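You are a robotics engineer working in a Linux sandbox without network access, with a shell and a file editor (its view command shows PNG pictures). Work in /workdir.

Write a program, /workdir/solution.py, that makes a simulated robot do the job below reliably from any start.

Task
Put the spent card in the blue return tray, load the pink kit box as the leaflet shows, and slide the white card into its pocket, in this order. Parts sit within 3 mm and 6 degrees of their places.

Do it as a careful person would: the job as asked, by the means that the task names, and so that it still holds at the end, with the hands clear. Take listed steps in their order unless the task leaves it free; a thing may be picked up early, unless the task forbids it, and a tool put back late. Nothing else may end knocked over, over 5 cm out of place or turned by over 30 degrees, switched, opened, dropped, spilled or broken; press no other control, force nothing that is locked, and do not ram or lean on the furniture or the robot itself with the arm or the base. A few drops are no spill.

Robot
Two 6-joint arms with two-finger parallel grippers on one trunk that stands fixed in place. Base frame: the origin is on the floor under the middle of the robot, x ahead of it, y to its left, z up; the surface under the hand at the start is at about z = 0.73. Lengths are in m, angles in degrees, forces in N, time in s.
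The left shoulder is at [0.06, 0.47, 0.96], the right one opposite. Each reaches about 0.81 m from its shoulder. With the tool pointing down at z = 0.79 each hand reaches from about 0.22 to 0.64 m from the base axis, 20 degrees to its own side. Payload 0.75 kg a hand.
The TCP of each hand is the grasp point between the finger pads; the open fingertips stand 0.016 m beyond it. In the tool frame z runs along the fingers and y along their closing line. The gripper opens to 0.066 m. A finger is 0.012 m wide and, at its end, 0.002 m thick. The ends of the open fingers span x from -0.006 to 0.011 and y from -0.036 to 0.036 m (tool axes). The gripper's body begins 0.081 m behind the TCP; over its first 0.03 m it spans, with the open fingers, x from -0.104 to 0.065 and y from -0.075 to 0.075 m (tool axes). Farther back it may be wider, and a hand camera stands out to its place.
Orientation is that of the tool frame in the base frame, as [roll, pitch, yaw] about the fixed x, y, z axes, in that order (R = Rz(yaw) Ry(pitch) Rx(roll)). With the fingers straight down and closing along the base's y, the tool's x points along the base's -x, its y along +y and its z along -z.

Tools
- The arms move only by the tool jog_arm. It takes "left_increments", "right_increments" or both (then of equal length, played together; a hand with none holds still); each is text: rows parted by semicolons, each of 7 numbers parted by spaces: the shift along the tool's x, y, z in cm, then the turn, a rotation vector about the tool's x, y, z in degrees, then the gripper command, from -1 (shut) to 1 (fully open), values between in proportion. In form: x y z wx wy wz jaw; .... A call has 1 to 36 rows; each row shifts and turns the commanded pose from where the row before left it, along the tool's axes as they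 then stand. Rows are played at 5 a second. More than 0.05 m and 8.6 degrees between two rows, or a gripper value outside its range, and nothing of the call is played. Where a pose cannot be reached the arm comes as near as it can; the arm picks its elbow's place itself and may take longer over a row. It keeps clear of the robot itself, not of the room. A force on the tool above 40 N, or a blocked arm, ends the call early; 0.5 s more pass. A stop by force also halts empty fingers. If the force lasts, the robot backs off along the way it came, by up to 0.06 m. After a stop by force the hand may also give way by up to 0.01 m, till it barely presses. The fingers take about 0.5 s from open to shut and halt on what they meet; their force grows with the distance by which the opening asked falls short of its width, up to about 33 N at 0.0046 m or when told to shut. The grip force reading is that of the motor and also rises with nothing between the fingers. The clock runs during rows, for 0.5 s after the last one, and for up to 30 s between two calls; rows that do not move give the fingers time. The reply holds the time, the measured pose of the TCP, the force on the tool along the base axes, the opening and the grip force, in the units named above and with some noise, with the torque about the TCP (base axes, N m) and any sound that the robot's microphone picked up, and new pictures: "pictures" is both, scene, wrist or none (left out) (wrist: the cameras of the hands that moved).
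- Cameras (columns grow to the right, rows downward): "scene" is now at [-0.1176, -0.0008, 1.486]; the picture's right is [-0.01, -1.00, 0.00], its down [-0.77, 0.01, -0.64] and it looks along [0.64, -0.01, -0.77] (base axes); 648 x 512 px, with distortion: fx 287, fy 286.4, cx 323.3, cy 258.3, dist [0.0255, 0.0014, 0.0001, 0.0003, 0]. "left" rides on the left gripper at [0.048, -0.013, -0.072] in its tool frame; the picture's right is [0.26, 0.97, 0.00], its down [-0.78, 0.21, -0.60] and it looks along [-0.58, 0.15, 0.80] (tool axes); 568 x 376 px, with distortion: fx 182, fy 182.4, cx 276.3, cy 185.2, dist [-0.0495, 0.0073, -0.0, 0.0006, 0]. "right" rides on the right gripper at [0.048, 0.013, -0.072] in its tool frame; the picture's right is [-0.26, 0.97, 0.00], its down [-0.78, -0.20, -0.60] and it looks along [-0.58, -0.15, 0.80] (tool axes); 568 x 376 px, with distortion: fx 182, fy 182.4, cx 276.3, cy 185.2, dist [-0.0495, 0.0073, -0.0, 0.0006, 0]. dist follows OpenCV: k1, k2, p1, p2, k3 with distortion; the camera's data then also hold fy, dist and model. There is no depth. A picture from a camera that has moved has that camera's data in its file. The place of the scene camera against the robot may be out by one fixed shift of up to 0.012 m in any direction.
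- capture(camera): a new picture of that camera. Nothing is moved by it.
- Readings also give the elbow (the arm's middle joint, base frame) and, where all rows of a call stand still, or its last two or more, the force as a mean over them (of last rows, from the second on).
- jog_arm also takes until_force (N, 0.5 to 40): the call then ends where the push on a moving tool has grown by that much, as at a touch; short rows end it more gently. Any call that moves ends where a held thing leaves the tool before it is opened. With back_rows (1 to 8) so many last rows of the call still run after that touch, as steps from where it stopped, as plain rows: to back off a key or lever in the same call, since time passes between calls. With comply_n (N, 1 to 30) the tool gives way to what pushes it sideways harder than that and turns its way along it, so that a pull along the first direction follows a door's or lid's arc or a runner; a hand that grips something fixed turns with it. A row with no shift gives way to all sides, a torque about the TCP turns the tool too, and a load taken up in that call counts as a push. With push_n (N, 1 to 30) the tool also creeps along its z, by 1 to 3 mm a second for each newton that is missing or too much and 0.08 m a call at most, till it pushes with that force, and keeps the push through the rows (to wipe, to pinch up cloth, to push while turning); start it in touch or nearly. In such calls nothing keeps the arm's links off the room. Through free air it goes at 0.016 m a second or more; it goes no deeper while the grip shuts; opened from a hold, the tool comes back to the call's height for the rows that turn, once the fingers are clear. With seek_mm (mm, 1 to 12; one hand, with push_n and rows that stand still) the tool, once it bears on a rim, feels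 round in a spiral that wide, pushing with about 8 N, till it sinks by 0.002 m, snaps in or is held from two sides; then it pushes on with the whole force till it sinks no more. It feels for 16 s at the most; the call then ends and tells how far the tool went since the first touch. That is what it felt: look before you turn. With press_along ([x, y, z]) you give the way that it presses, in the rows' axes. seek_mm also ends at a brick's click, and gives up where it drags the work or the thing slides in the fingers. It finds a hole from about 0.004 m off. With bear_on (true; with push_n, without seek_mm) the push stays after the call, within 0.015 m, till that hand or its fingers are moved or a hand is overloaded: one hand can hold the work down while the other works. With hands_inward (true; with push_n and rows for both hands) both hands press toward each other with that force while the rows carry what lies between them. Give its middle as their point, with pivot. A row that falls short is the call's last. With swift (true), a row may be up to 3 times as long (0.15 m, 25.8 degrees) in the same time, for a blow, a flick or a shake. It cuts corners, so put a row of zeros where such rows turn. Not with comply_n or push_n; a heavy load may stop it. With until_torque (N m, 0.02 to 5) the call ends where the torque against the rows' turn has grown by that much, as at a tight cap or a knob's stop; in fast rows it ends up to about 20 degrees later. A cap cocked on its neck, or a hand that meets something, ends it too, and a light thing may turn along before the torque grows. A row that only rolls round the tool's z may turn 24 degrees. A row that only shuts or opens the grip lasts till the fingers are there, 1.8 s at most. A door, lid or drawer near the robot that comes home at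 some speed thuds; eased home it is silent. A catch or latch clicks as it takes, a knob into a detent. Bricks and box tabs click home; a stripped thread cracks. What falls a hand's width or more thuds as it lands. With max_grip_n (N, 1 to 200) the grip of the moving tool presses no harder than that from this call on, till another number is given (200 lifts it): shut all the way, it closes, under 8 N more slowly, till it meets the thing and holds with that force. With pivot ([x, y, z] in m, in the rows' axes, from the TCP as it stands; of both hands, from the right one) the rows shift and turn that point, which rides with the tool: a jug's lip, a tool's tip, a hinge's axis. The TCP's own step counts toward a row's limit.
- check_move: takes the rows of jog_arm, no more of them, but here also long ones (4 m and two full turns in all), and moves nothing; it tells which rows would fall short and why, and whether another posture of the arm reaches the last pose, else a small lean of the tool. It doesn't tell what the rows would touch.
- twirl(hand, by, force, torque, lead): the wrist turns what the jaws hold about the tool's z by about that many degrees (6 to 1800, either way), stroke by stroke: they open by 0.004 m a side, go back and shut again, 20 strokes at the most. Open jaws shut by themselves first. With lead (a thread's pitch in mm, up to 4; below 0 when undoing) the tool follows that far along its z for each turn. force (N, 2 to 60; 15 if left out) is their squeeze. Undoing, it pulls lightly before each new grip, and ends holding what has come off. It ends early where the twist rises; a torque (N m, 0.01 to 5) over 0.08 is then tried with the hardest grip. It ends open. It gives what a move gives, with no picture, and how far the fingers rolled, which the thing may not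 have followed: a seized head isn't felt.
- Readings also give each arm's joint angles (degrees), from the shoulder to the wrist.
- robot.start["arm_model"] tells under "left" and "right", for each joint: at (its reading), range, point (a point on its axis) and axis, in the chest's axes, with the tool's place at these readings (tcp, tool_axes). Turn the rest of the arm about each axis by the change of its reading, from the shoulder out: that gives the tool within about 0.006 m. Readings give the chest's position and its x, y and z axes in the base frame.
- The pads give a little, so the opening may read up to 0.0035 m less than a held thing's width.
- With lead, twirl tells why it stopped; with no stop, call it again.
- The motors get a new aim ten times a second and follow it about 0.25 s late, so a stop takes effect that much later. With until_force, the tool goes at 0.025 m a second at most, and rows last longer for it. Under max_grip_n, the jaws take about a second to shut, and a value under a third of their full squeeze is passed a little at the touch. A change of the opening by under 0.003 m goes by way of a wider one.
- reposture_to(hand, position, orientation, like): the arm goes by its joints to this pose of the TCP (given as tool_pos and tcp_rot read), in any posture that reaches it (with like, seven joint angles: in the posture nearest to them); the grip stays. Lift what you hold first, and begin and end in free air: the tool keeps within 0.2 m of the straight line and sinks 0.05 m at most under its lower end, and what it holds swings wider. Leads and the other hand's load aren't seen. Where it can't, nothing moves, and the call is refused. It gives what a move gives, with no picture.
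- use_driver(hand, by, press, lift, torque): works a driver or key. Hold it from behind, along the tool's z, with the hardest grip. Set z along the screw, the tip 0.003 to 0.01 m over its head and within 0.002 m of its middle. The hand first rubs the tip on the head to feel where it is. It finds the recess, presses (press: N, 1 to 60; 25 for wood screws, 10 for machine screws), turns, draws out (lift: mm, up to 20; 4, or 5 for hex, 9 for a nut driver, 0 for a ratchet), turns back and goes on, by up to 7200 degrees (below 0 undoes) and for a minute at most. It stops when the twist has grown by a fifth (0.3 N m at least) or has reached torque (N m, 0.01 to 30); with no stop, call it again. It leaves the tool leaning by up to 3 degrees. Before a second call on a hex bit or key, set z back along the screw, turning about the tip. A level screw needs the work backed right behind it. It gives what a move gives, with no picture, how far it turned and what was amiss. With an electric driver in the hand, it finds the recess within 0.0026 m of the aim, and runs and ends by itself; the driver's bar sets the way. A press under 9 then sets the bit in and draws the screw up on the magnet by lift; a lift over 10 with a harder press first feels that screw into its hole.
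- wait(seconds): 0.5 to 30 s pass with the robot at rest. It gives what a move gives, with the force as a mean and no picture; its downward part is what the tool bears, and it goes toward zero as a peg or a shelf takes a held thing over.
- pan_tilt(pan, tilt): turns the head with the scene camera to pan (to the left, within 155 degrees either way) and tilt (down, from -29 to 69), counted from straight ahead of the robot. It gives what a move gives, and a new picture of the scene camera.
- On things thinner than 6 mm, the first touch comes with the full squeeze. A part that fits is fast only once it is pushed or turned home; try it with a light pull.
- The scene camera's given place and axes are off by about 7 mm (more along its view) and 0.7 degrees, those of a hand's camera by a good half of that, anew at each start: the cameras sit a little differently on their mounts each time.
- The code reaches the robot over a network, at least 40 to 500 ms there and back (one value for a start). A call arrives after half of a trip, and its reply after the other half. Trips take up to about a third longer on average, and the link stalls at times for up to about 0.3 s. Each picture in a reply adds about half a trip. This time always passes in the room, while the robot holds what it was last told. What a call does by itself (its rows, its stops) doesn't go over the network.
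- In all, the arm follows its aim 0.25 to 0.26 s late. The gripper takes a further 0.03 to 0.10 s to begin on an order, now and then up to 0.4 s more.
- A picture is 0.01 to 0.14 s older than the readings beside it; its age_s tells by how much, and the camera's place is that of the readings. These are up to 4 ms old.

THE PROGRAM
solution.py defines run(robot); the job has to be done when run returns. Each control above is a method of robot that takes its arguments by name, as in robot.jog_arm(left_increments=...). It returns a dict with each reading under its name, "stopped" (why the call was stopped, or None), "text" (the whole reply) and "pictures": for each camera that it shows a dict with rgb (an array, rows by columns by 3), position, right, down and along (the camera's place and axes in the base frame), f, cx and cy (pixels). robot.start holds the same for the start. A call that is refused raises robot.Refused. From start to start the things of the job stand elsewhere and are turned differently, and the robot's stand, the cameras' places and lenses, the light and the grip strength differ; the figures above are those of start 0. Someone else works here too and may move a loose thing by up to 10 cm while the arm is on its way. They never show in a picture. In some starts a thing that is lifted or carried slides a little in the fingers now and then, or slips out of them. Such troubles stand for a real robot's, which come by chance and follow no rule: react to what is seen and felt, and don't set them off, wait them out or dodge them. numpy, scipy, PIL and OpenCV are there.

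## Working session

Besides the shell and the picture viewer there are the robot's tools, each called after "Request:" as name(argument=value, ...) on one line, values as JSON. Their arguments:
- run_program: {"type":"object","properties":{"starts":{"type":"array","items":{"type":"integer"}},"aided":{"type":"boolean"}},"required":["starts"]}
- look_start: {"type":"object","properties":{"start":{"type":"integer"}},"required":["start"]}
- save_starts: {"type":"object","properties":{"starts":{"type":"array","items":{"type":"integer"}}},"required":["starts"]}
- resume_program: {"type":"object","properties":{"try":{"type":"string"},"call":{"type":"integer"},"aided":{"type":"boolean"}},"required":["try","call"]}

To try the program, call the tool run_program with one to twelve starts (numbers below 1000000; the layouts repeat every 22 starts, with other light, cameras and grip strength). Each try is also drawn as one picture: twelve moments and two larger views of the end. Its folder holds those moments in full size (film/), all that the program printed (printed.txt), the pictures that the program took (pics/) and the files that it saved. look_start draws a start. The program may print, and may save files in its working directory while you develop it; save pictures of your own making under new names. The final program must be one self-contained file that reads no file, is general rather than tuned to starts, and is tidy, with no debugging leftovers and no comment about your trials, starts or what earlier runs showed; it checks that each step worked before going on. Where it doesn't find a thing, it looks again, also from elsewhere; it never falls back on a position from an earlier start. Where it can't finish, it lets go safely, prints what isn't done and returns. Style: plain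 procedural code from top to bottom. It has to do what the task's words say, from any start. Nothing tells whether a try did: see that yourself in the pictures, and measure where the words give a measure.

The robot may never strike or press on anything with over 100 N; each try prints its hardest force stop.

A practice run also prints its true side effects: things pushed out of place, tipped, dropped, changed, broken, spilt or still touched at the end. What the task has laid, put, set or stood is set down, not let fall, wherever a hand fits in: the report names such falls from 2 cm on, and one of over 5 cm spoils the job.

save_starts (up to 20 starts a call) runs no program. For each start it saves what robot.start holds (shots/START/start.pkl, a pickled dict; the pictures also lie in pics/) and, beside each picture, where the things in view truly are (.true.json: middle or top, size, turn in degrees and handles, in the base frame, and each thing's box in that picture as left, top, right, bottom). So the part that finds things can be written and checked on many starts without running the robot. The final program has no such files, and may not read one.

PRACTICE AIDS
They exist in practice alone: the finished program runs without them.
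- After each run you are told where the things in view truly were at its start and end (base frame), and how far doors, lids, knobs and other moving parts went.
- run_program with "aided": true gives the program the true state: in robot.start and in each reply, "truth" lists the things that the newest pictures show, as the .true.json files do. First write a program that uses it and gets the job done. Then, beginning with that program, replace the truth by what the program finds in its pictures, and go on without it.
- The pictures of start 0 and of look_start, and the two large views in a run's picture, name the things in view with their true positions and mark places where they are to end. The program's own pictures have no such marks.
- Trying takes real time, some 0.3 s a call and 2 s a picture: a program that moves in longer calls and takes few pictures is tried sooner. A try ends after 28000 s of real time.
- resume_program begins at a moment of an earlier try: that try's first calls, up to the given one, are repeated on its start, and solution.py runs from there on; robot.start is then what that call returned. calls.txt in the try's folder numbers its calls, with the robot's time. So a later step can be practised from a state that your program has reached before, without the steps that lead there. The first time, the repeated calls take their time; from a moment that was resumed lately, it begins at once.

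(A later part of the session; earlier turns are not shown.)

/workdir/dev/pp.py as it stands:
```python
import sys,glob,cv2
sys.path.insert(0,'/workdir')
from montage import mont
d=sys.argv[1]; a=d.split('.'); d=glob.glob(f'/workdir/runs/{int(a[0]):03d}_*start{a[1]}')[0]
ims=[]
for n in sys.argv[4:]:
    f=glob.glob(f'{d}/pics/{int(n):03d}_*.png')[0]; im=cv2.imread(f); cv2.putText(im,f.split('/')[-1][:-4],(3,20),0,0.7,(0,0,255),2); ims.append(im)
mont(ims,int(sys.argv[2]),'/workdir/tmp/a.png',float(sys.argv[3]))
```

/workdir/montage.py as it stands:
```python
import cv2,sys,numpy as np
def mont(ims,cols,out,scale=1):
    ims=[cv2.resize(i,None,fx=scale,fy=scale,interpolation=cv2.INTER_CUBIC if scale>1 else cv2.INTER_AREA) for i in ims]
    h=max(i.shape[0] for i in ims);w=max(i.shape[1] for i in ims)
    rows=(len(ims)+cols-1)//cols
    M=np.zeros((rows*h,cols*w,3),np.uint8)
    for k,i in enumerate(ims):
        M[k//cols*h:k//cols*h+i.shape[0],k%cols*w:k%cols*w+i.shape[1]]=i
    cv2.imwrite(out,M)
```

Request:
run_program(starts=[201,202,203,204,205,206,207,208,209,210,211,217])

```text
start 201: the program ran to its end; ended at 931 s after 515 calls; force stops 0; side effects: none; picture: runs/038_start201/film.png
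truly, at the start (base frame, m): spent card middle [0.368, 0.05, 0.907], turned -90.0 degrees; blue return tray top [0.701, -0.317, 0.733], turned -85.0 degrees; divider middle [0.603, 0.435, 0.786], turned -93.0 degrees; divider middle [0.6, 0.385, 0.786], turned -93.0 degrees; flanged pin middle [0.292, -0.307, 0.755], turned -67.0 degrees; flanged pin middle [0.285, -0.245, 0.755], turned 140.0 degrees; flanged pin middle [0.5, -0.3, 0.759], turned -148.0 degrees; hex stopper middle [0.299, -0.079, 0.747], turned 50.0 degrees; hex stopper middle [0.376, -0.32, 0.751], turned 85.0 degrees; hex stopper middle [0.286, -0.411, 0.747], turned -116.0 degrees; bump stop middle [0.293, -0.17, 0.753], turned -131.0 degrees; bump stop middle [0.407, -0.399, 0.757], turned -39.0 degrees; order card middle [0.598, 0.335, 0.775], turned -3.0 degrees; kit box middle [0.514, 0.05, 0.844], turned -90.0 degrees; picking tray middle [0.425, -0.328, 0.735], turned -93.0 degrees
truly, at the end (base frame, m): spent card middle [0.713, -0.318, 0.735], turned -87.0 degrees; blue return tray top [0.698, -0.32, 0.733], turned -87.0 degrees; divider middle [0.521, 0.104, 0.852], turned -90.0 degrees; divider middle [0.52, -0.005, 0.852], turned -90.0 degrees; flanged pin middle [0.449, 0.16, 0.849], turned 14.0 degrees; flanged pin middle [0.521, 0.16, 0.849], turned 138.0 degrees; flanged pin middle [0.59, 0.16, 0.849], turned -88.0 degrees; hex stopper middle [0.52, 0.05, 0.844], turned 29.0 degrees; hex stopper middle [0.59, 0.05, 0.844], turned -30.0 degrees; hex stopper middle [0.45, 0.051, 0.844], turned -150.0 degrees; bump stop middle [0.48, -0.059, 0.847], turned -145.0 degrees; bump stop middle [0.559, -0.06, 0.847], turned -121.0 degrees; order card middle [0.365, 0.049, 0.907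], turned -90.0 degrees; picking tray middle [0.425, -0.328, 0.735], turned -93.0 degrees; slotted stand middle [0.6, 0.385, 0.745], turned -93.0 degrees
Setback: the bump stop is not where it was.
The job is done.

start 202: the program ran to its end; ended at 1079 s after 607 calls; force stops 0; side effects: none; picture: runs/038_start202/film.png
truly, at the start (base frame, m): spent card middle [0.418, 0.0, 0.907], turned -90.0 degrees; blue return tray top [0.648, -0.389, 0.733], turned -85.0 degrees; divider middle [0.588, 0.435, 0.786], turned -100.0 degrees; divider middle [0.58, 0.385, 0.786], turned -100.0 degrees; flanged pin middle [0.334, -0.367, 0.755], turned -111.0 degrees; flanged pin middle [0.457, -0.239, 0.755], turned -47.0 degrees; flanged pin middle [0.513, -0.431, 0.759], turned 31.0 degrees; hex stopper middle [0.336, -0.106, 0.747], turned -149.0 degrees; hex stopper middle [0.336, -0.175, 0.747], turned 85.0 degrees; hex stopper middle [0.373, -0.243, 0.747], turned -23.0 degrees; bump stop middle [0.528, -0.365, 0.757], turned -79.0 degrees; bump stop middle [0.494, -0.52, 0.753], turned -121.0 degrees; order card middle [0.571, 0.335, 0.775], turned -10.0 degrees; kit box middle [0.564, 0.0, 0.844], turned -90.0 degrees; picking tray middle [0.47, -0.365, 0.735], turned -90.0 degrees
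truly, at the end (base frame, m): spent card middle [0.658, -0.384, 0.735], turned 92.0 degrees; blue return tray top [0.649, -0.388, 0.733], turned -85.0 degrees; divider middle [0.572, 0.056, 0.852], turned -90.0 degrees; divider middle [0.571, -0.054, 0.852], turned 90.0 degrees; flanged pin middle [0.57, 0.111, 0.849], turned 90.0 degrees; flanged pin middle [0.502, 0.11, 0.849], turned 33.0 degrees; flanged pin middle [0.64, 0.112, 0.849], turned -159.0 degrees; hex stopper middle [0.572, 0.001, 0.844], turned -149.0 degrees; hex stopper middle [0.641, 0.001, 0.844], turned -149.0 degrees; hex stopper middle [0.502, 0.001, 0.844], turned -30.0 degrees; bump stop middle [0.612, -0.108, 0.847], turned -59.0 degrees; bump stop middle [0.532, -0.108, 0.847], turned -50.0 degrees; order card middle [0.417, 0.0, 0.907], turned -90.0 degrees; picking tray middle [0.47, -0.364, 0.735], turned -90.0 degrees; slotted stand middle [0.58, 0.385, 0.745], turned -100.0 degrees
Setback: the stopper does not go in.
The job is done.

start 203: the program ran to its end; ended at 1163 s after 442 calls; force stops 0; side effects: none; picture: runs/038_start203/film.png
truly, at the start (base frame, m): spent card middle [0.418, 0.05, 0.907], turned -90.0 degrees; blue return tray top [0.678, -0.361, 0.733], turned -88.0 degrees; divider middle [0.44, 0.464, 0.786], turned -62.0 degrees; divider middle [0.463, 0.42, 0.786], turned -62.0 degrees; flanged pin middle [0.342, -0.138, 0.755], turned -173.0 degrees; flanged pin middle [0.351, -0.353, 0.755], turned -168.0 degrees; flanged pin middle [0.34, -0.218, 0.755], turned -136.0 degrees; hex stopper middle [0.34, 0.104, 0.747], turned -6.0 degrees; hex stopper middle [0.419, -0.257, 0.751], turned 110.0 degrees; hex stopper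 middle [0.622, -0.201, 0.747], turned 85.0 degrees; bump stop middle [0.54, -0.281, 0.757], turned -73.0 degrees; bump stop middle [0.515, -0.479, 0.753], turned 15.0 degrees; order card middle [0.487, 0.375, 0.775], turned 28.0 degrees; kit box middle [0.564, 0.05, 0.844], turned -90.0 degrees; picking tray middle [0.47, -0.315, 0.735], turned -90.0 degrees; slotted stand middle [0.463, 0.42, 0.745], turned -62.0 degrees
truly, at the end (base frame, m): spent card middle [0.688, -0.354, 0.735], turned -85.0 degrees; blue return tray top [0.678, -0.359, 0.733], turned -88.0 degrees; divider middle [0.44, 0.464, 0.786], turned -62.0 degrees; divider middle [0.463, 0.42, 0.786], turned -62.0 degrees; flanged pin middle [0.639, 0.159, 0.849], turned -104.0 degrees; flanged pin middle [0.194, 0.009, 0.058], turned 6.0 degrees; flanged pin middle [0.569, 0.159, 0.849], turned 13.0 degrees; hex stopper middle [0.34, 0.104, 0.747], turned -6.0 degrees; hex stopper middle [0.419, -0.257, 0.751], turned 110.0 degrees; hex stopper middle [0.622, -0.201, 0.747], turned 85.0 degrees; bump stop middle [0.54, -0.281, 0.757], turned -73.0 degrees; bump stop middle [0.515, -0.479, 0.753], turned 15.0 degrees; order card middle [0.487, 0.375, 0.775], turned 28.0 degrees; slotted stand middle [0.463, 0.42, 0.745], turned -62.0 degrees; picking tray middle [0.47, -0.315, 0.735], turned -90.0 degrees
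Setback: the right arm stopped in row 24 (right hand): the held thing left the tool; the commanded pose is now the measured one.
Setback: the pin does not show in the right hand.
Setback: the right arm stopped in row 1 (right hand): the held thing left the tool; the commanded pose is now the measured one.
Setback: the right hand missed the pin.
Setback: the pin is not where it was.
Setback: the right hand missed the pin.
Setback: the pin is not where it was.
Setback: the pin is not where it was.
Setback: the right hand missed the pin.
Setback: the pin lay where no hand gets round it.
Giving up: the pin does not get to its place.
Not in place: pin, stopper, stopper, stopper, bump stop, bump stop, divider, divider, white card.

start 204: the program ran to its end; ended at 1146 s after 609 calls; force stops 0; side effects: none; picture: runs/038_start204/film.png
truly, at the start (base frame, m): spent card middle [0.368, -0.05, 0.907], turned -90.0 degrees; blue return tray top [0.623, -0.458, 0.733], turned -105.0 degrees; divider middle [0.584, 0.328, 0.786], turned -117.0 degrees; divider middle [0.561, 0.283, 0.786], turned -117.0 degrees; flanged pin middle [0.442, -0.381, 0.759], turned 11.0 degrees; flanged pin middle [0.293, -0.395, 0.755], turned 101.0 degrees; flanged pin middle [0.306, -0.223, 0.755], turned -144.0 degrees; hex stopper middle [0.282, -0.301, 0.747], turned 166.0 degrees; hex stopper middle [0.458, -0.57, 0.747], turned 86.0 degrees; hex stopper middle [0.287, -0.077, 0.747], turned 70.0 degrees; bump stop middle [0.421, -0.48, 0.757], turned -102.0 degrees; bump stop middle [0.304, -0.568, 0.753], turned -83.0 degrees; order card middle [0.538, 0.238, 0.775], turned -27.0 degrees; kit box middle [0.514, -0.05, 0.844], turned -90.0 degrees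; picking tray middle [0.42, -0.415, 0.735], turned -90.0 degrees; return tray middle [0.623, -0.458, 0.752], turned -105.0 degrees
truly, at the end (base frame, m): spent card middle [0.633, -0.458, 0.735], turned -106.0 degrees; blue return tray top [0.625, -0.457, 0.733], turned -106.0 degrees; divider middle [0.523, -0.103, 0.852], turned 90.0 degrees; divider middle [0.524, 0.008, 0.852], turned -90.0 degrees; flanged pin middle [0.594, 0.063, 0.849], turned -63.0 degrees; flanged pin middle [0.523, 0.063, 0.849], turned 21.0 degrees; flanged pin middle [0.454, 0.063, 0.849], turned -63.0 degrees; hex stopper middle [0.524, -0.047, 0.844], turned 90.0 degrees; hex stopper middle [0.594, -0.047, 0.844], turned 29.0 degrees; hex stopper middle [0.453, -0.047, 0.844], turned 92.0 degrees; bump stop middle [0.563, -0.157, 0.847], turned -153.0 degrees; bump stop middle [0.483, -0.158, 0.847], turned -23.0 degrees; order card middle [0.368, -0.049, 0.907], turned -90.0 degrees; picking tray middle [0.42, -0.415, 0.735], turned -90.0 degrees; return tray middle [0.625, -0.457, 0.752], turned -106.0 degrees; scrap tray middle [0.465, 0.775, 0.752], turned -90.0 degrees
Setback: the pin does not go in.
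Setback: the stopper is not where it was.
Setback: the stopper does not go in.
The job is done.

start 205: the program ran to its end; ended at 1260 s after 752 calls; force stops 1, the hardest at 45 N; side effects: none; picture: runs/038_start205/film.png
truly, at the start (base frame, m): spent card middle [0.368, 0.05, 0.907], turned -90.0 degrees; blue return tray top [0.67, -0.313, 0.733], turned -98.0 degrees; divider middle [0.441, 0.446, 0.786], turned -119.0 degrees; divider middle [0.417, 0.403, 0.786], turned -119.0 degrees; flanged pin middle [0.369, -0.396, 0.759], turned 128.0 degrees; flanged pin middle [0.412, -0.226, 0.759], turned 83.0 degrees; flanged pin middle [0.475, -0.448, 0.755], turned 167.0 degrees; hex stopper middle [0.286, -0.346, 0.747], turned 50.0 degrees; hex stopper middle [0.289, -0.194, 0.747], turned 62.0 degrees; hex stopper middle [0.39, -0.285, 0.751], turned 105.0 degrees; bump stop middle [0.489, -0.284, 0.757], turned 50.0 degrees; bump stop middle [0.324, -0.483, 0.753], turned -154.0 degrees; order card middle [0.392, 0.359, 0.775], turned -29.0 degrees; kit box middle [0.514, 0.05, 0.844], turned -90.0 degrees; picking tray middle [0.42, -0.315, 0.735], turned -90.0 degrees; return tray middle [0.67, -0.313, 0.752], turned -98.0 degrees
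truly, at the end (base frame, m): spent card middle [0.683, -0.314, 0.735], turned -98.0 degrees; blue return tray top [0.67, -0.314, 0.733], turned -99.0 degrees; divider middle [0.521, -0.004, 0.852], turned 90.0 degrees; divider middle [0.52, 0.105, 0.852], turned -90.0 degrees; flanged pin middle [0.521, 0.161, 0.849], turned -63.0 degrees; flanged pin middle [0.449, 0.161, 0.849], turned 92.0 degrees; flanged pin middle [0.589, 0.161, 0.849], turned -44.0 degrees; hex stopper middle [0.45, 0.051, 0.844], turned 30.0 degrees; hex stopper middle [0.52, 0.05, 0.844], turned -30.0 degrees; hex stopper middle [0.59, 0.051, 0.844], turned 30.0 degrees; bump stop middle [0.56, -0.059, 0.847], turned 60.0 degrees; bump stop middle [0.481, -0.059, 0.847], turned -58.0 degrees; order card middle [0.365, 0.05, 0.907], turned -90.0 degrees; slotted stand middle [0.416, 0.403, 0.745], turned -119.0 degrees; picking tray middle [0.424, -0.313, 0.735], turned -90.0 degrees
Setback: the left hand does not get round the stopper.
Setback: the bump stop does not go in.
Setback: the bump stop does not go in.
Setback: the right arm stopped in row 3 (right hand): the force on the tool passed its limit at 45 N (the readings are from after the stop); the commanded pose is now the measured one.
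The job is done.

start 206: the program ran to its end; ended at 874 s after 573 calls; force stops 0; side effects: none; picture: runs/038_start206/film.png
truly, at the start (base frame, m): spent card middle [0.368, -0.05, 0.907], turned -90.0 degrees; blue return tray top [0.632, -0.448, 0.733], turned -73.0 degrees; divider middle [0.498, 0.348, 0.786], turned -68.0 degrees; divider middle [0.517, 0.302, 0.786], turned -68.0 degrees; flanged pin middle [0.301, -0.35, 0.755], turned 136.0 degrees; flanged pin middle [0.302, -0.136, 0.755], turned -30.0 degrees; flanged pin middle [0.327, -0.574, 0.755], turned -142.0 degrees; hex stopper middle [0.415, -0.353, 0.751], turned -72.0 degrees; hex stopper middle [0.401, -0.508, 0.751], turned 7.0 degrees; hex stopper middle [0.295, -0.234, 0.747], turned 9.0 degrees; bump stop middle [0.454, -0.415, 0.757], turned -160.0 degrees; bump stop middle [0.411, -0.278, 0.753], turned -94.0 degrees; order card middle [0.535, 0.255, 0.775], turned 22.0 degrees; kit box middle [0.514, -0.05, 0.844], turned -90.0 degrees; picking tray middle [0.424, -0.419, 0.735], turned -89.0 degrees
truly, at the end (base frame, m): spent card middle [0.633, -0.448, 0.735], turned 107.0 degrees; blue return tray top [0.628, -0.45, 0.733], turned -74.0 degrees; divider middle [0.523, 0.007, 0.852], turned -90.0 degrees; divider middle [0.522, -0.103, 0.852], turned 90.0 degrees; flanged pin middle [0.591, 0.061, 0.849], turned 55.0 degrees; flanged pin middle [0.452, 0.062, 0.849], turned 80.0 degrees; flanged pin middle [0.521, 0.062, 0.849], turned -162.0 degrees; hex stopper middle [0.592, -0.048, 0.844], turned -91.0 degrees; hex stopper middle [0.521, -0.048, 0.844], turned -32.0 degrees; hex stopper middle [0.452, -0.047, 0.844], turned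 90.0 degrees; bump stop middle [0.561, -0.158, 0.847], turned -160.0 degrees; bump stop middle [0.48, -0.158, 0.847], turned 95.0 degrees; order card middle [0.367, -0.046, 0.907], turned -90.0 degrees; picking tray middle [0.424, -0.42, 0.735], turned -89.0 degrees; slotted stand middle [0.517, 0.302, 0.745], turned -68.0 degrees; return tray middle [0.628, -0.45, 0.752], turned -74.0 degrees
The job is done.

start 207: the program ran to its end; ended at 954 s after 550 calls; force stops 0; side effects: none; picture: runs/038_start207/film.png
truly, at the start (base frame, m): spent card middle [0.368, 0.05, 0.907], turned -90.0 degrees; blue return tray top [0.616, -0.315, 0.733], turned -101.0 degrees; divider middle [0.425, 0.443, 0.786], turned -66.0 degrees; divider middle [0.446, 0.397, 0.786], turned -66.0 degrees; flanged pin middle [0.458, -0.192, 0.755], turned -25.0 degrees; flanged pin middle [0.417, -0.372, 0.759], turned -7.0 degrees; flanged pin middle [0.283, -0.311, 0.755], turned 161.0 degrees; hex stopper middle [0.415, -0.315, 0.751], turned -32.0 degrees; hex stopper middle [0.461, -0.259, 0.751], turned -89.0 degrees; hex stopper middle [0.6, -0.484, 0.747], turned -104.0 degrees; bump stop middle [0.478, -0.315, 0.757], turned -79.0 degrees; bump stop middle [0.324, -0.479, 0.753], turned -17.0 degrees; order card middle [0.466, 0.351, 0.775], turned 24.0 degrees; picking tray middle [0.42, -0.315, 0.735], turned -90.0 degrees; kit box middle [0.514, 0.05, 0.844], turned -90.0 degrees; return tray middle [0.616, -0.315, 0.752], turned -101.0 degrees
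truly, at the end (base frame, m): spent card middle [0.631, -0.312, 0.735], turned -102.0 degrees; blue return tray top [0.616, -0.315, 0.733], turned -102.0 degrees; divider middle [0.522, 0.105, 0.852], turned -90.0 degrees; divider middle [0.521, -0.005, 0.852], turned 90.0 degrees; flanged pin middle [0.452, 0.161, 0.849], turned -124.0 degrees; flanged pin middle [0.592, 0.16, 0.849], turned 13.0 degrees; flanged pin middle [0.521, 0.16, 0.849], turned 134.0 degrees; hex stopper middle [0.452, 0.05, 0.844], turned -31.0 degrees; hex stopper middle [0.522, 0.05, 0.844], turned -30.0 degrees; hex stopper middle [0.592, 0.05, 0.844], turned -150.0 degrees; bump stop middle [0.561, -0.06, 0.847], turned -159.0 degrees; bump stop middle [0.482, -0.059, 0.847], turned -66.0 degrees; order card middle [0.367, 0.049, 0.907], turned -90.0 degrees; slotted stand middle [0.446, 0.396, 0.745], turned -66.0 degrees; picking tray middle [0.421, -0.315, 0.735], turned -90.0 degrees
The job is done.

start 208: the program ran to its end; ended at 925 s after 580 calls; force stops 0; side effects: none; picture: runs/038_start208/film.png
truly, at the start (base frame, m): spent card middle [0.368, 0.0, 0.907], turned -90.0 degrees; blue return tray top [0.704, -0.365, 0.733], turned -83.0 degrees; divider middle [0.529, 0.435, 0.786], turned -78.0 degrees; divider middle [0.54, 0.387, 0.786], turned -78.0 degrees; flanged pin middle [0.321, -0.504, 0.755], turned 17.0 degrees; flanged pin middle [0.404, -0.441, 0.759], turned 104.0 degrees; flanged pin middle [0.277, -0.309, 0.755], turned 166.0 degrees; hex stopper middle [0.289, -0.185, 0.747], turned 32.0 degrees; hex stopper middle [0.384, -0.281, 0.751], turned 7.0 degrees; hex stopper middle [0.39, -0.337, 0.751], turned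 150.0 degrees; bump stop middle [0.593, -0.437, 0.753], turned 110.0 degrees; bump stop middle [0.284, -0.43, 0.753], turned -102.0 degrees; order card middle [0.55, 0.337, 0.775], turned 12.0 degrees; kit box middle [0.514, 0.0, 0.844], turned -90.0 degrees; picking tray middle [0.419, -0.358, 0.735], turned -92.0 degrees
truly, at the end (base frame, m): spent card middle [0.712, -0.362, 0.735], turned -84.0 degrees; blue return tray top [0.7, -0.366, 0.733], turned -85.0 degrees; divider middle [0.52, 0.055, 0.852], turned -90.0 degrees; divider middle [0.52, -0.055, 0.852], turned 90.0 degrees; flanged pin middle [0.45, 0.11, 0.849], turned -173.0 degrees; flanged pin middle [0.591, 0.11, 0.849], turned -115.0 degrees; flanged pin middle [0.52, 0.11, 0.849], turned 76.0 degrees; hex stopper middle [0.591, -0.001, 0.844], turned 89.0 degrees; hex stopper middle [0.451, 0.0, 0.844], turned 89.0 degrees; hex stopper middle [0.521, 0.001, 0.844], turned -149.0 degrees; bump stop middle [0.561, -0.11, 0.847], turned 120.0 degrees; bump stop middle [0.48, -0.11, 0.847], turned -6.0 degrees; order card middle [0.366, -0.001, 0.907], turned -90.0 degrees; picking tray middle [0.419, -0.358, 0.735], turned -92.0 degrees; slotted stand middle [0.54, 0.387, 0.745], turned -78.0 degrees
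Setback: the divider has turned in the fingers.
Setback: the white card has turned in the fingers.
The job is done.

start 209: the program ran to its end; ended at 926 s after 533 calls; force stops 0; side effects: none; picture: runs/038_start209/film.png
truly, at the start (base frame, m): spent card middle [0.368, 0.05, 0.907], turned -90.0 degrees; blue return tray top [0.693, -0.328, 0.733], turned -70.0 degrees; divider middle [0.411, 0.46, 0.786], turned -89.0 degrees; divider middle [0.412, 0.41, 0.786], turned -89.0 degrees; flanged pin middle [0.285, -0.414, 0.755], turned -46.0 degrees; flanged pin middle [0.285, -0.317, 0.755], turned 50.0 degrees; flanged pin middle [0.404, -0.19, 0.755], turned -67.0 degrees; hex stopper middle [0.313, -0.029, 0.747], turned -70.0 degrees; hex stopper middle [0.366, -0.462, 0.747], turned 124.0 degrees; hex stopper middle [0.4, -0.367, 0.751], turned 145.0 degrees; bump stop middle [0.542, -0.428, 0.753], turned 105.0 degrees; bump stop middle [0.408, -0.253, 0.757], turned 146.0 degrees; order card middle [0.414, 0.36, 0.775], turned 1.0 degrees; kit box middle [0.514, 0.05, 0.844], turned -90.0 degrees; picking tray middle [0.42, -0.315, 0.735], turned -90.0 degrees
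truly, at the end (base frame, m): spent card middle [0.698, -0.323, 0.735], turned 107.0 degrees; blue return tray top [0.691, -0.328, 0.733], turned -70.0 degrees; divider middle [0.524, 0.105, 0.852], turned -90.0 degrees; divider middle [0.523, -0.004, 0.852], turned -90.0 degrees; flanged pin middle [0.523, 0.161, 0.849], turned -37.0 degrees; flanged pin middle [0.593, 0.161, 0.849], turned 46.0 degrees; flanged pin middle [0.452, 0.161, 0.849], turned -127.0 degrees; hex stopper middle [0.452, 0.051, 0.844], turned 151.0 degrees; hex stopper middle [0.523, 0.051, 0.844], turned 90.0 degrees; hex stopper middle [0.594, 0.051, 0.844], turned 90.0 degrees; bump stop middle [0.562, -0.06, 0.847], turned 45.0 degrees; bump stop middle [0.482, -0.059, 0.847], turned 176.0 degrees; order card middle [0.368, 0.052, 0.907], turned -90.0 degrees; slotted stand middle [0.412, 0.41, 0.745], turned -88.0 degrees; picking tray middle [0.42, -0.315, 0.735], turned -90.0 degrees
The job is done.

start 210: the program ran to its end; ended at 1078 s after 536 calls; force stops 0; side effects: none; picture: runs/038_start210/film.png
truly, at the start (base frame, m): spent card middle [0.418, 0.0, 0.907], turned -90.0 degrees; blue return tray top [0.705, -0.391, 0.733], turned -107.0 degrees; divider middle [0.456, 0.417, 0.786], turned -83.0 degrees; divider middle [0.462, 0.368, 0.786], turned -83.0 degrees; flanged pin middle [0.336, -0.235, 0.755], turned 49.0 degrees; flanged pin middle [0.338, -0.309, 0.755], turned 145.0 degrees; flanged pin middle [0.502, -0.233, 0.755], turned -135.0 degrees; hex stopper middle [0.361, -0.022, 0.747], turned -62.0 degrees; hex stopper middle [0.335, -0.369, 0.747], turned 116.0 degrees; hex stopper middle [0.552, -0.53, 0.747], turned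 70.0 degrees; bump stop middle [0.539, -0.412, 0.757], turned 92.0 degrees; bump stop middle [0.48, -0.326, 0.757], turned -71.0 degrees; order card middle [0.469, 0.318, 0.775], turned 7.0 degrees; kit box middle [0.564, 0.0, 0.844], turned -90.0 degrees
truly, at the end (base frame, m): spent card middle [0.719, -0.394, 0.735], turned -106.0 degrees; blue return tray top [0.706, -0.391, 0.733], turned -107.0 degrees; divider middle [0.571, 0.054, 0.852], turned -90.0 degrees; divider middle [0.572, -0.056, 0.852], turned 90.0 degrees; flanged pin middle [0.571, 0.11, 0.849], turned -130.0 degrees; flanged pin middle [0.641, 0.11, 0.849], turned -76.0 degrees; flanged pin middle [0.502, 0.109, 0.849], turned -55.0 degrees; hex stopper middle [0.571, 0.0, 0.844], turned -90.0 degrees; hex stopper middle [0.502, -0.001, 0.844], turned -89.0 degrees; hex stopper middle [0.641, -0.001, 0.844], turned -150.0 degrees; bump stop middle [0.611, -0.111, 0.847], turned 132.0 degrees; bump stop middle [0.532, -0.111, 0.847], turned -81.0 degrees; order card middle [0.416, -0.001, 0.907], turned -90.0 degrees; slotted stand middle [0.462, 0.368, 0.745], turned -83.0 degrees; picking tray middle [0.471, -0.365, 0.735], turned -90.0 degrees
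The job is done.

start 211: the program ran to its end; ended at 922 s after 563 calls; force stops 0; side effects: none; picture: runs/038_start211/film.png
truly, at the start (base frame, m): spent card middle [0.418, 0.0, 0.907], turned -90.0 degrees; blue return tray top [0.75, -0.381, 0.733], turned -86.0 degrees; divider middle [0.603, 0.437, 0.786], turned -116.0 degrees; divider middle [0.581, 0.392, 0.786], turned -116.0 degrees; flanged pin middle [0.495, -0.243, 0.755], turned 99.0 degrees; flanged pin middle [0.342, -0.082, 0.755], turned -146.0 degrees; flanged pin middle [0.323, -0.324, 0.755], turned 42.0 degrees; hex stopper middle [0.34, -0.39, 0.747], turned -95.0 degrees; hex stopper middle [0.622, -0.27, 0.747], turned -126.0 degrees; hex stopper middle [0.393, -0.537, 0.747], turned -176.0 degrees; bump stop middle [0.562, -0.519, 0.753], turned 3.0 degrees; bump stop middle [0.468, -0.328, 0.757], turned -14.0 degrees; order card middle [0.558, 0.347, 0.775], turned -26.0 degrees; kit box middle [0.564, 0.0, 0.844], turned -90.0 degrees; picking tray middle [0.47, -0.365, 0.735], turned -90.0 degrees
truly, at the end (base frame, m): spent card middle [0.759, -0.375, 0.735], turned -84.0 degrees; blue return tray top [0.749, -0.383, 0.733], turned -87.0 degrees; divider middle [0.572, 0.057, 0.852], turned -90.0 degrees; divider middle [0.574, -0.053, 0.852], turned 90.0 degrees; flanged pin middle [0.572, 0.112, 0.849], turned 69.0 degrees; flanged pin middle [0.643, 0.113, 0.849], turned -121.0 degrees; flanged pin middle [0.503, 0.111, 0.849], turned -92.0 degrees; hex stopper middle [0.503, 0.002, 0.844], turned 30.0 degrees; hex stopper middle [0.644, 0.002, 0.844], turned -150.0 degrees; hex stopper middle [0.573, 0.002, 0.844], turned -29.0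 degrees; bump stop middle [0.613, -0.109, 0.847], turned 39.0 degrees; bump stop middle [0.534, -0.109, 0.847], turned -25.0 degrees; order card middle [0.418, 0.0, 0.907], turned -90.0 degrees; picking tray middle [0.47, -0.366, 0.735], turned -90.0 degrees; slotted stand middle [0.581, 0.392, 0.745], turned -116.0 degrees
The job is done.

start 217: the program ran to its end; ended at 1283 s after 835 calls; force stops 0; side effects: none; picture: runs/038_start217/film.png
truly, at the start (base frame, m): spent card middle [0.468, 0.0, 0.907], turned -90.0 degrees; blue return tray top [0.724, -0.372, 0.733], turned -102.0 degrees; divider middle [0.626, 0.357, 0.786], turned -85.0 degrees; divider middle [0.63, 0.307, 0.786], turned -85.0 degrees; flanged pin middle [0.414, -0.158, 0.755], turned -39.0 degrees; flanged pin middle [0.508, -0.427, 0.759], turned -157.0 degrees; flanged pin middle [0.373, -0.306, 0.755], turned -32.0 degrees; hex stopper middle [0.56, -0.237, 0.747], turned 128.0 degrees; hex stopper middle [0.411, -0.513, 0.747], turned -24.0 degrees; hex stopper middle [0.555, -0.365, 0.751], turned -37.0 degrees; bump stop middle [0.488, -0.305, 0.757], turned 156.0 degrees; bump stop middle [0.476, -0.537, 0.753], turned -4.0 degrees; order card middle [0.634, 0.256, 0.775], turned 5.0 degrees; kit box middle [0.614, 0.0, 0.844], turned -90.0 degrees; picking tray middle [0.52, -0.365, 0.735], turned -90.0 degrees
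truly, at the end (base frame, m): spent card middle [0.733, -0.369, 0.735], turned -99.0 degrees; blue return tray top [0.724, -0.372, 0.733], turned -102.0 degrees; divider middle [0.626, -0.055, 0.852], turned 90.0 degrees; divider middle [0.628, 0.055, 0.852], turned -90.0 degrees; flanged pin middle [0.557, 0.109, 0.849], turned -40.0 degrees; flanged pin middle [0.626, 0.11, 0.849], turned 30.0 degrees; flanged pin middle [0.696, 0.109, 0.849], turned 75.0 degrees; hex stopper middle [0.627, 0.0, 0.844], turned 90.0 degrees; hex stopper middle [0.557, 0.0, 0.844], turned 149.0 degrees; hex stopper middle [0.696, 0.0, 0.844], turned -92.0 degrees; bump stop middle [0.665, -0.111, 0.847], turned -146.0 degrees; bump stop middle [0.587, -0.11, 0.847], turned 45.0 degrees; order card middle [0.472, 0.0, 0.907], turned -90.0 degrees; picking tray middle [0.522, -0.364, 0.735], turned -90.0 degrees
Setback: the pin does not go in.
Setback: the stopper does not go in.
Setback: the bump stop does not go in.
Setback: the bump stop does not go in.
The job is done.
```

View /workdir/runs/038_start205/film.png

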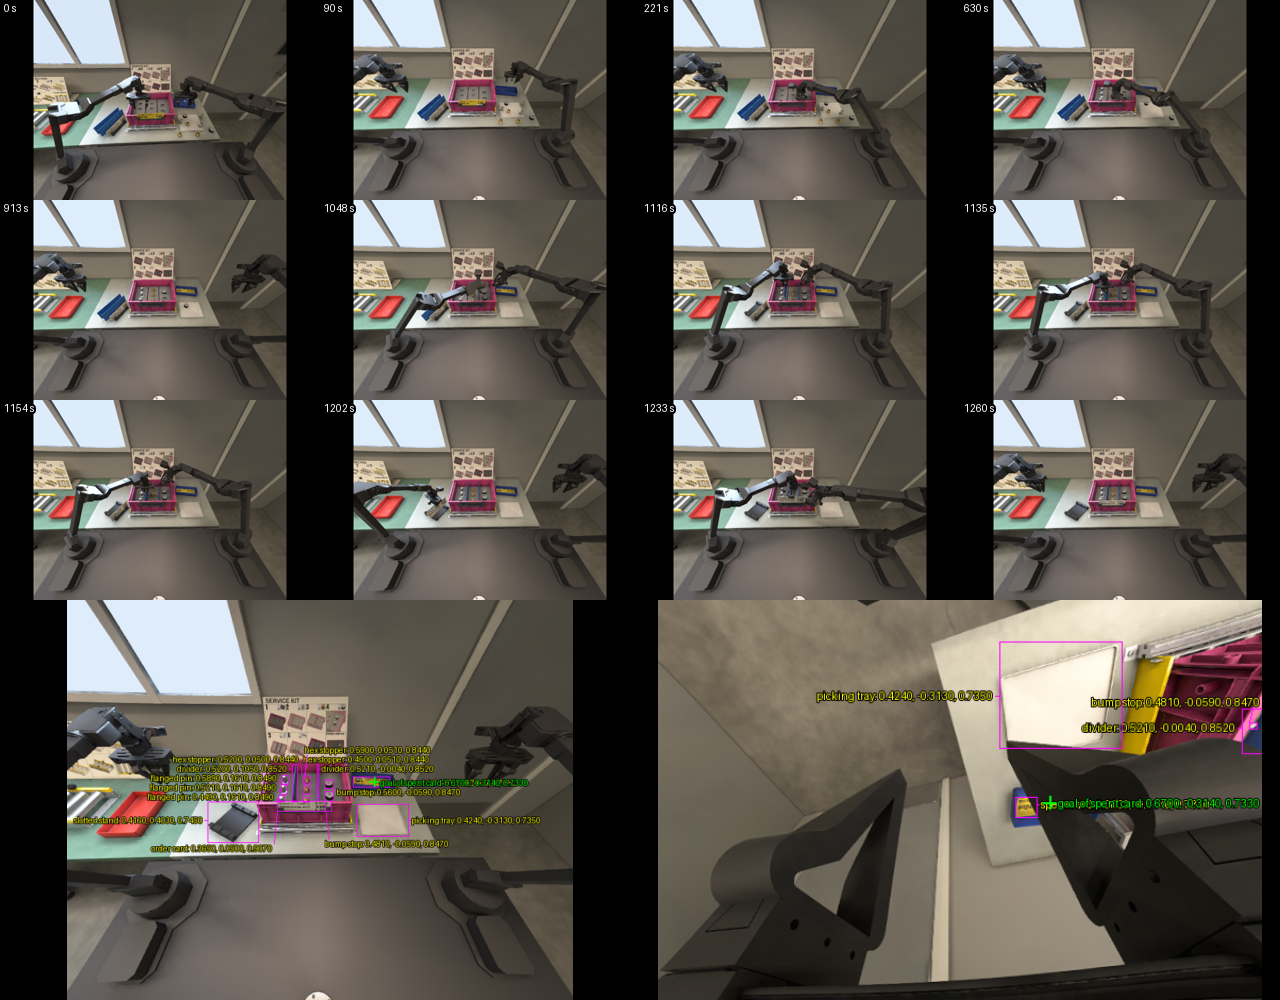

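```bash
cd /workdir; cmp solution.py runs/038_start217/solution.py && echo same-as-tested; N=$(ls runs/038_start203/pics | grep png | tail -9 | cut -d_ -f1 | tr '\n' ' '); echo $N; python3 dev/pp.py 38.203 3 0.85 $N; tail -14 runs/038_start203/calls.txt | tr '\n' ';'
```

```text
same-as-tested
456 458 460 464 468 470 479 482 485
429 1120.4 s jog_arm;430 1120.6 s capture;431 1126.2 s jog_arm;432 1130.8 s jog_arm;433 1131.0 s capture;434 1139.2 s jog_arm;435 1144.7 s jog_arm;436 1144.9 s capture;437 1146.8 s jog_arm;438 1148.5 s jog_arm;439 1152.0 s jog_arm;440 1154.1 s jog_arm;441 1156.0 s jog_arm;442 1162.7 s jog_arm;
```

View /workdir/tmp/a.png

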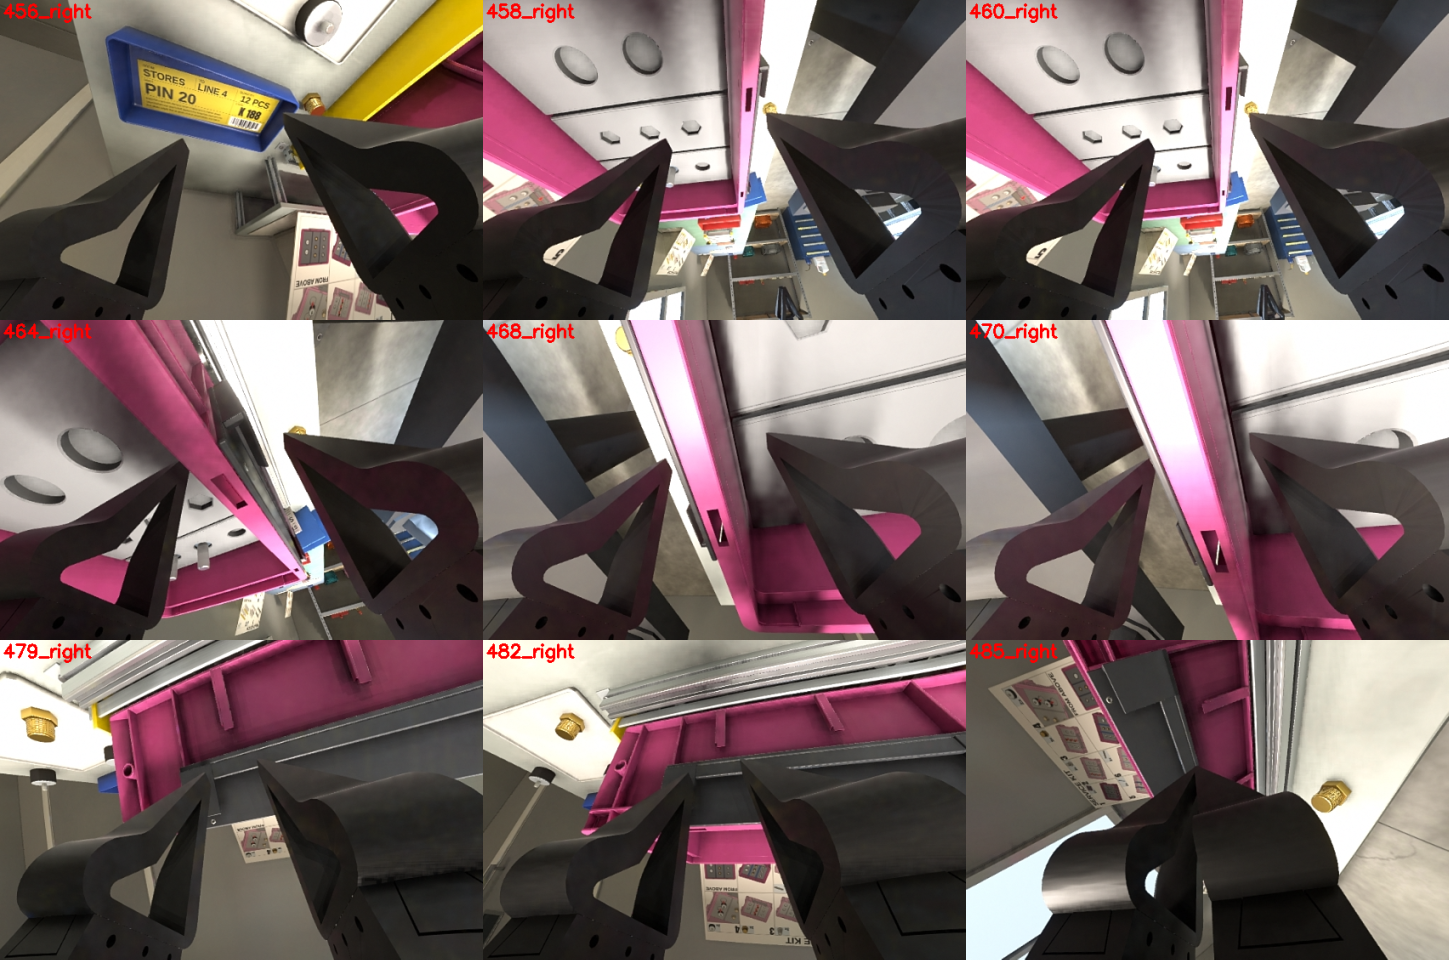

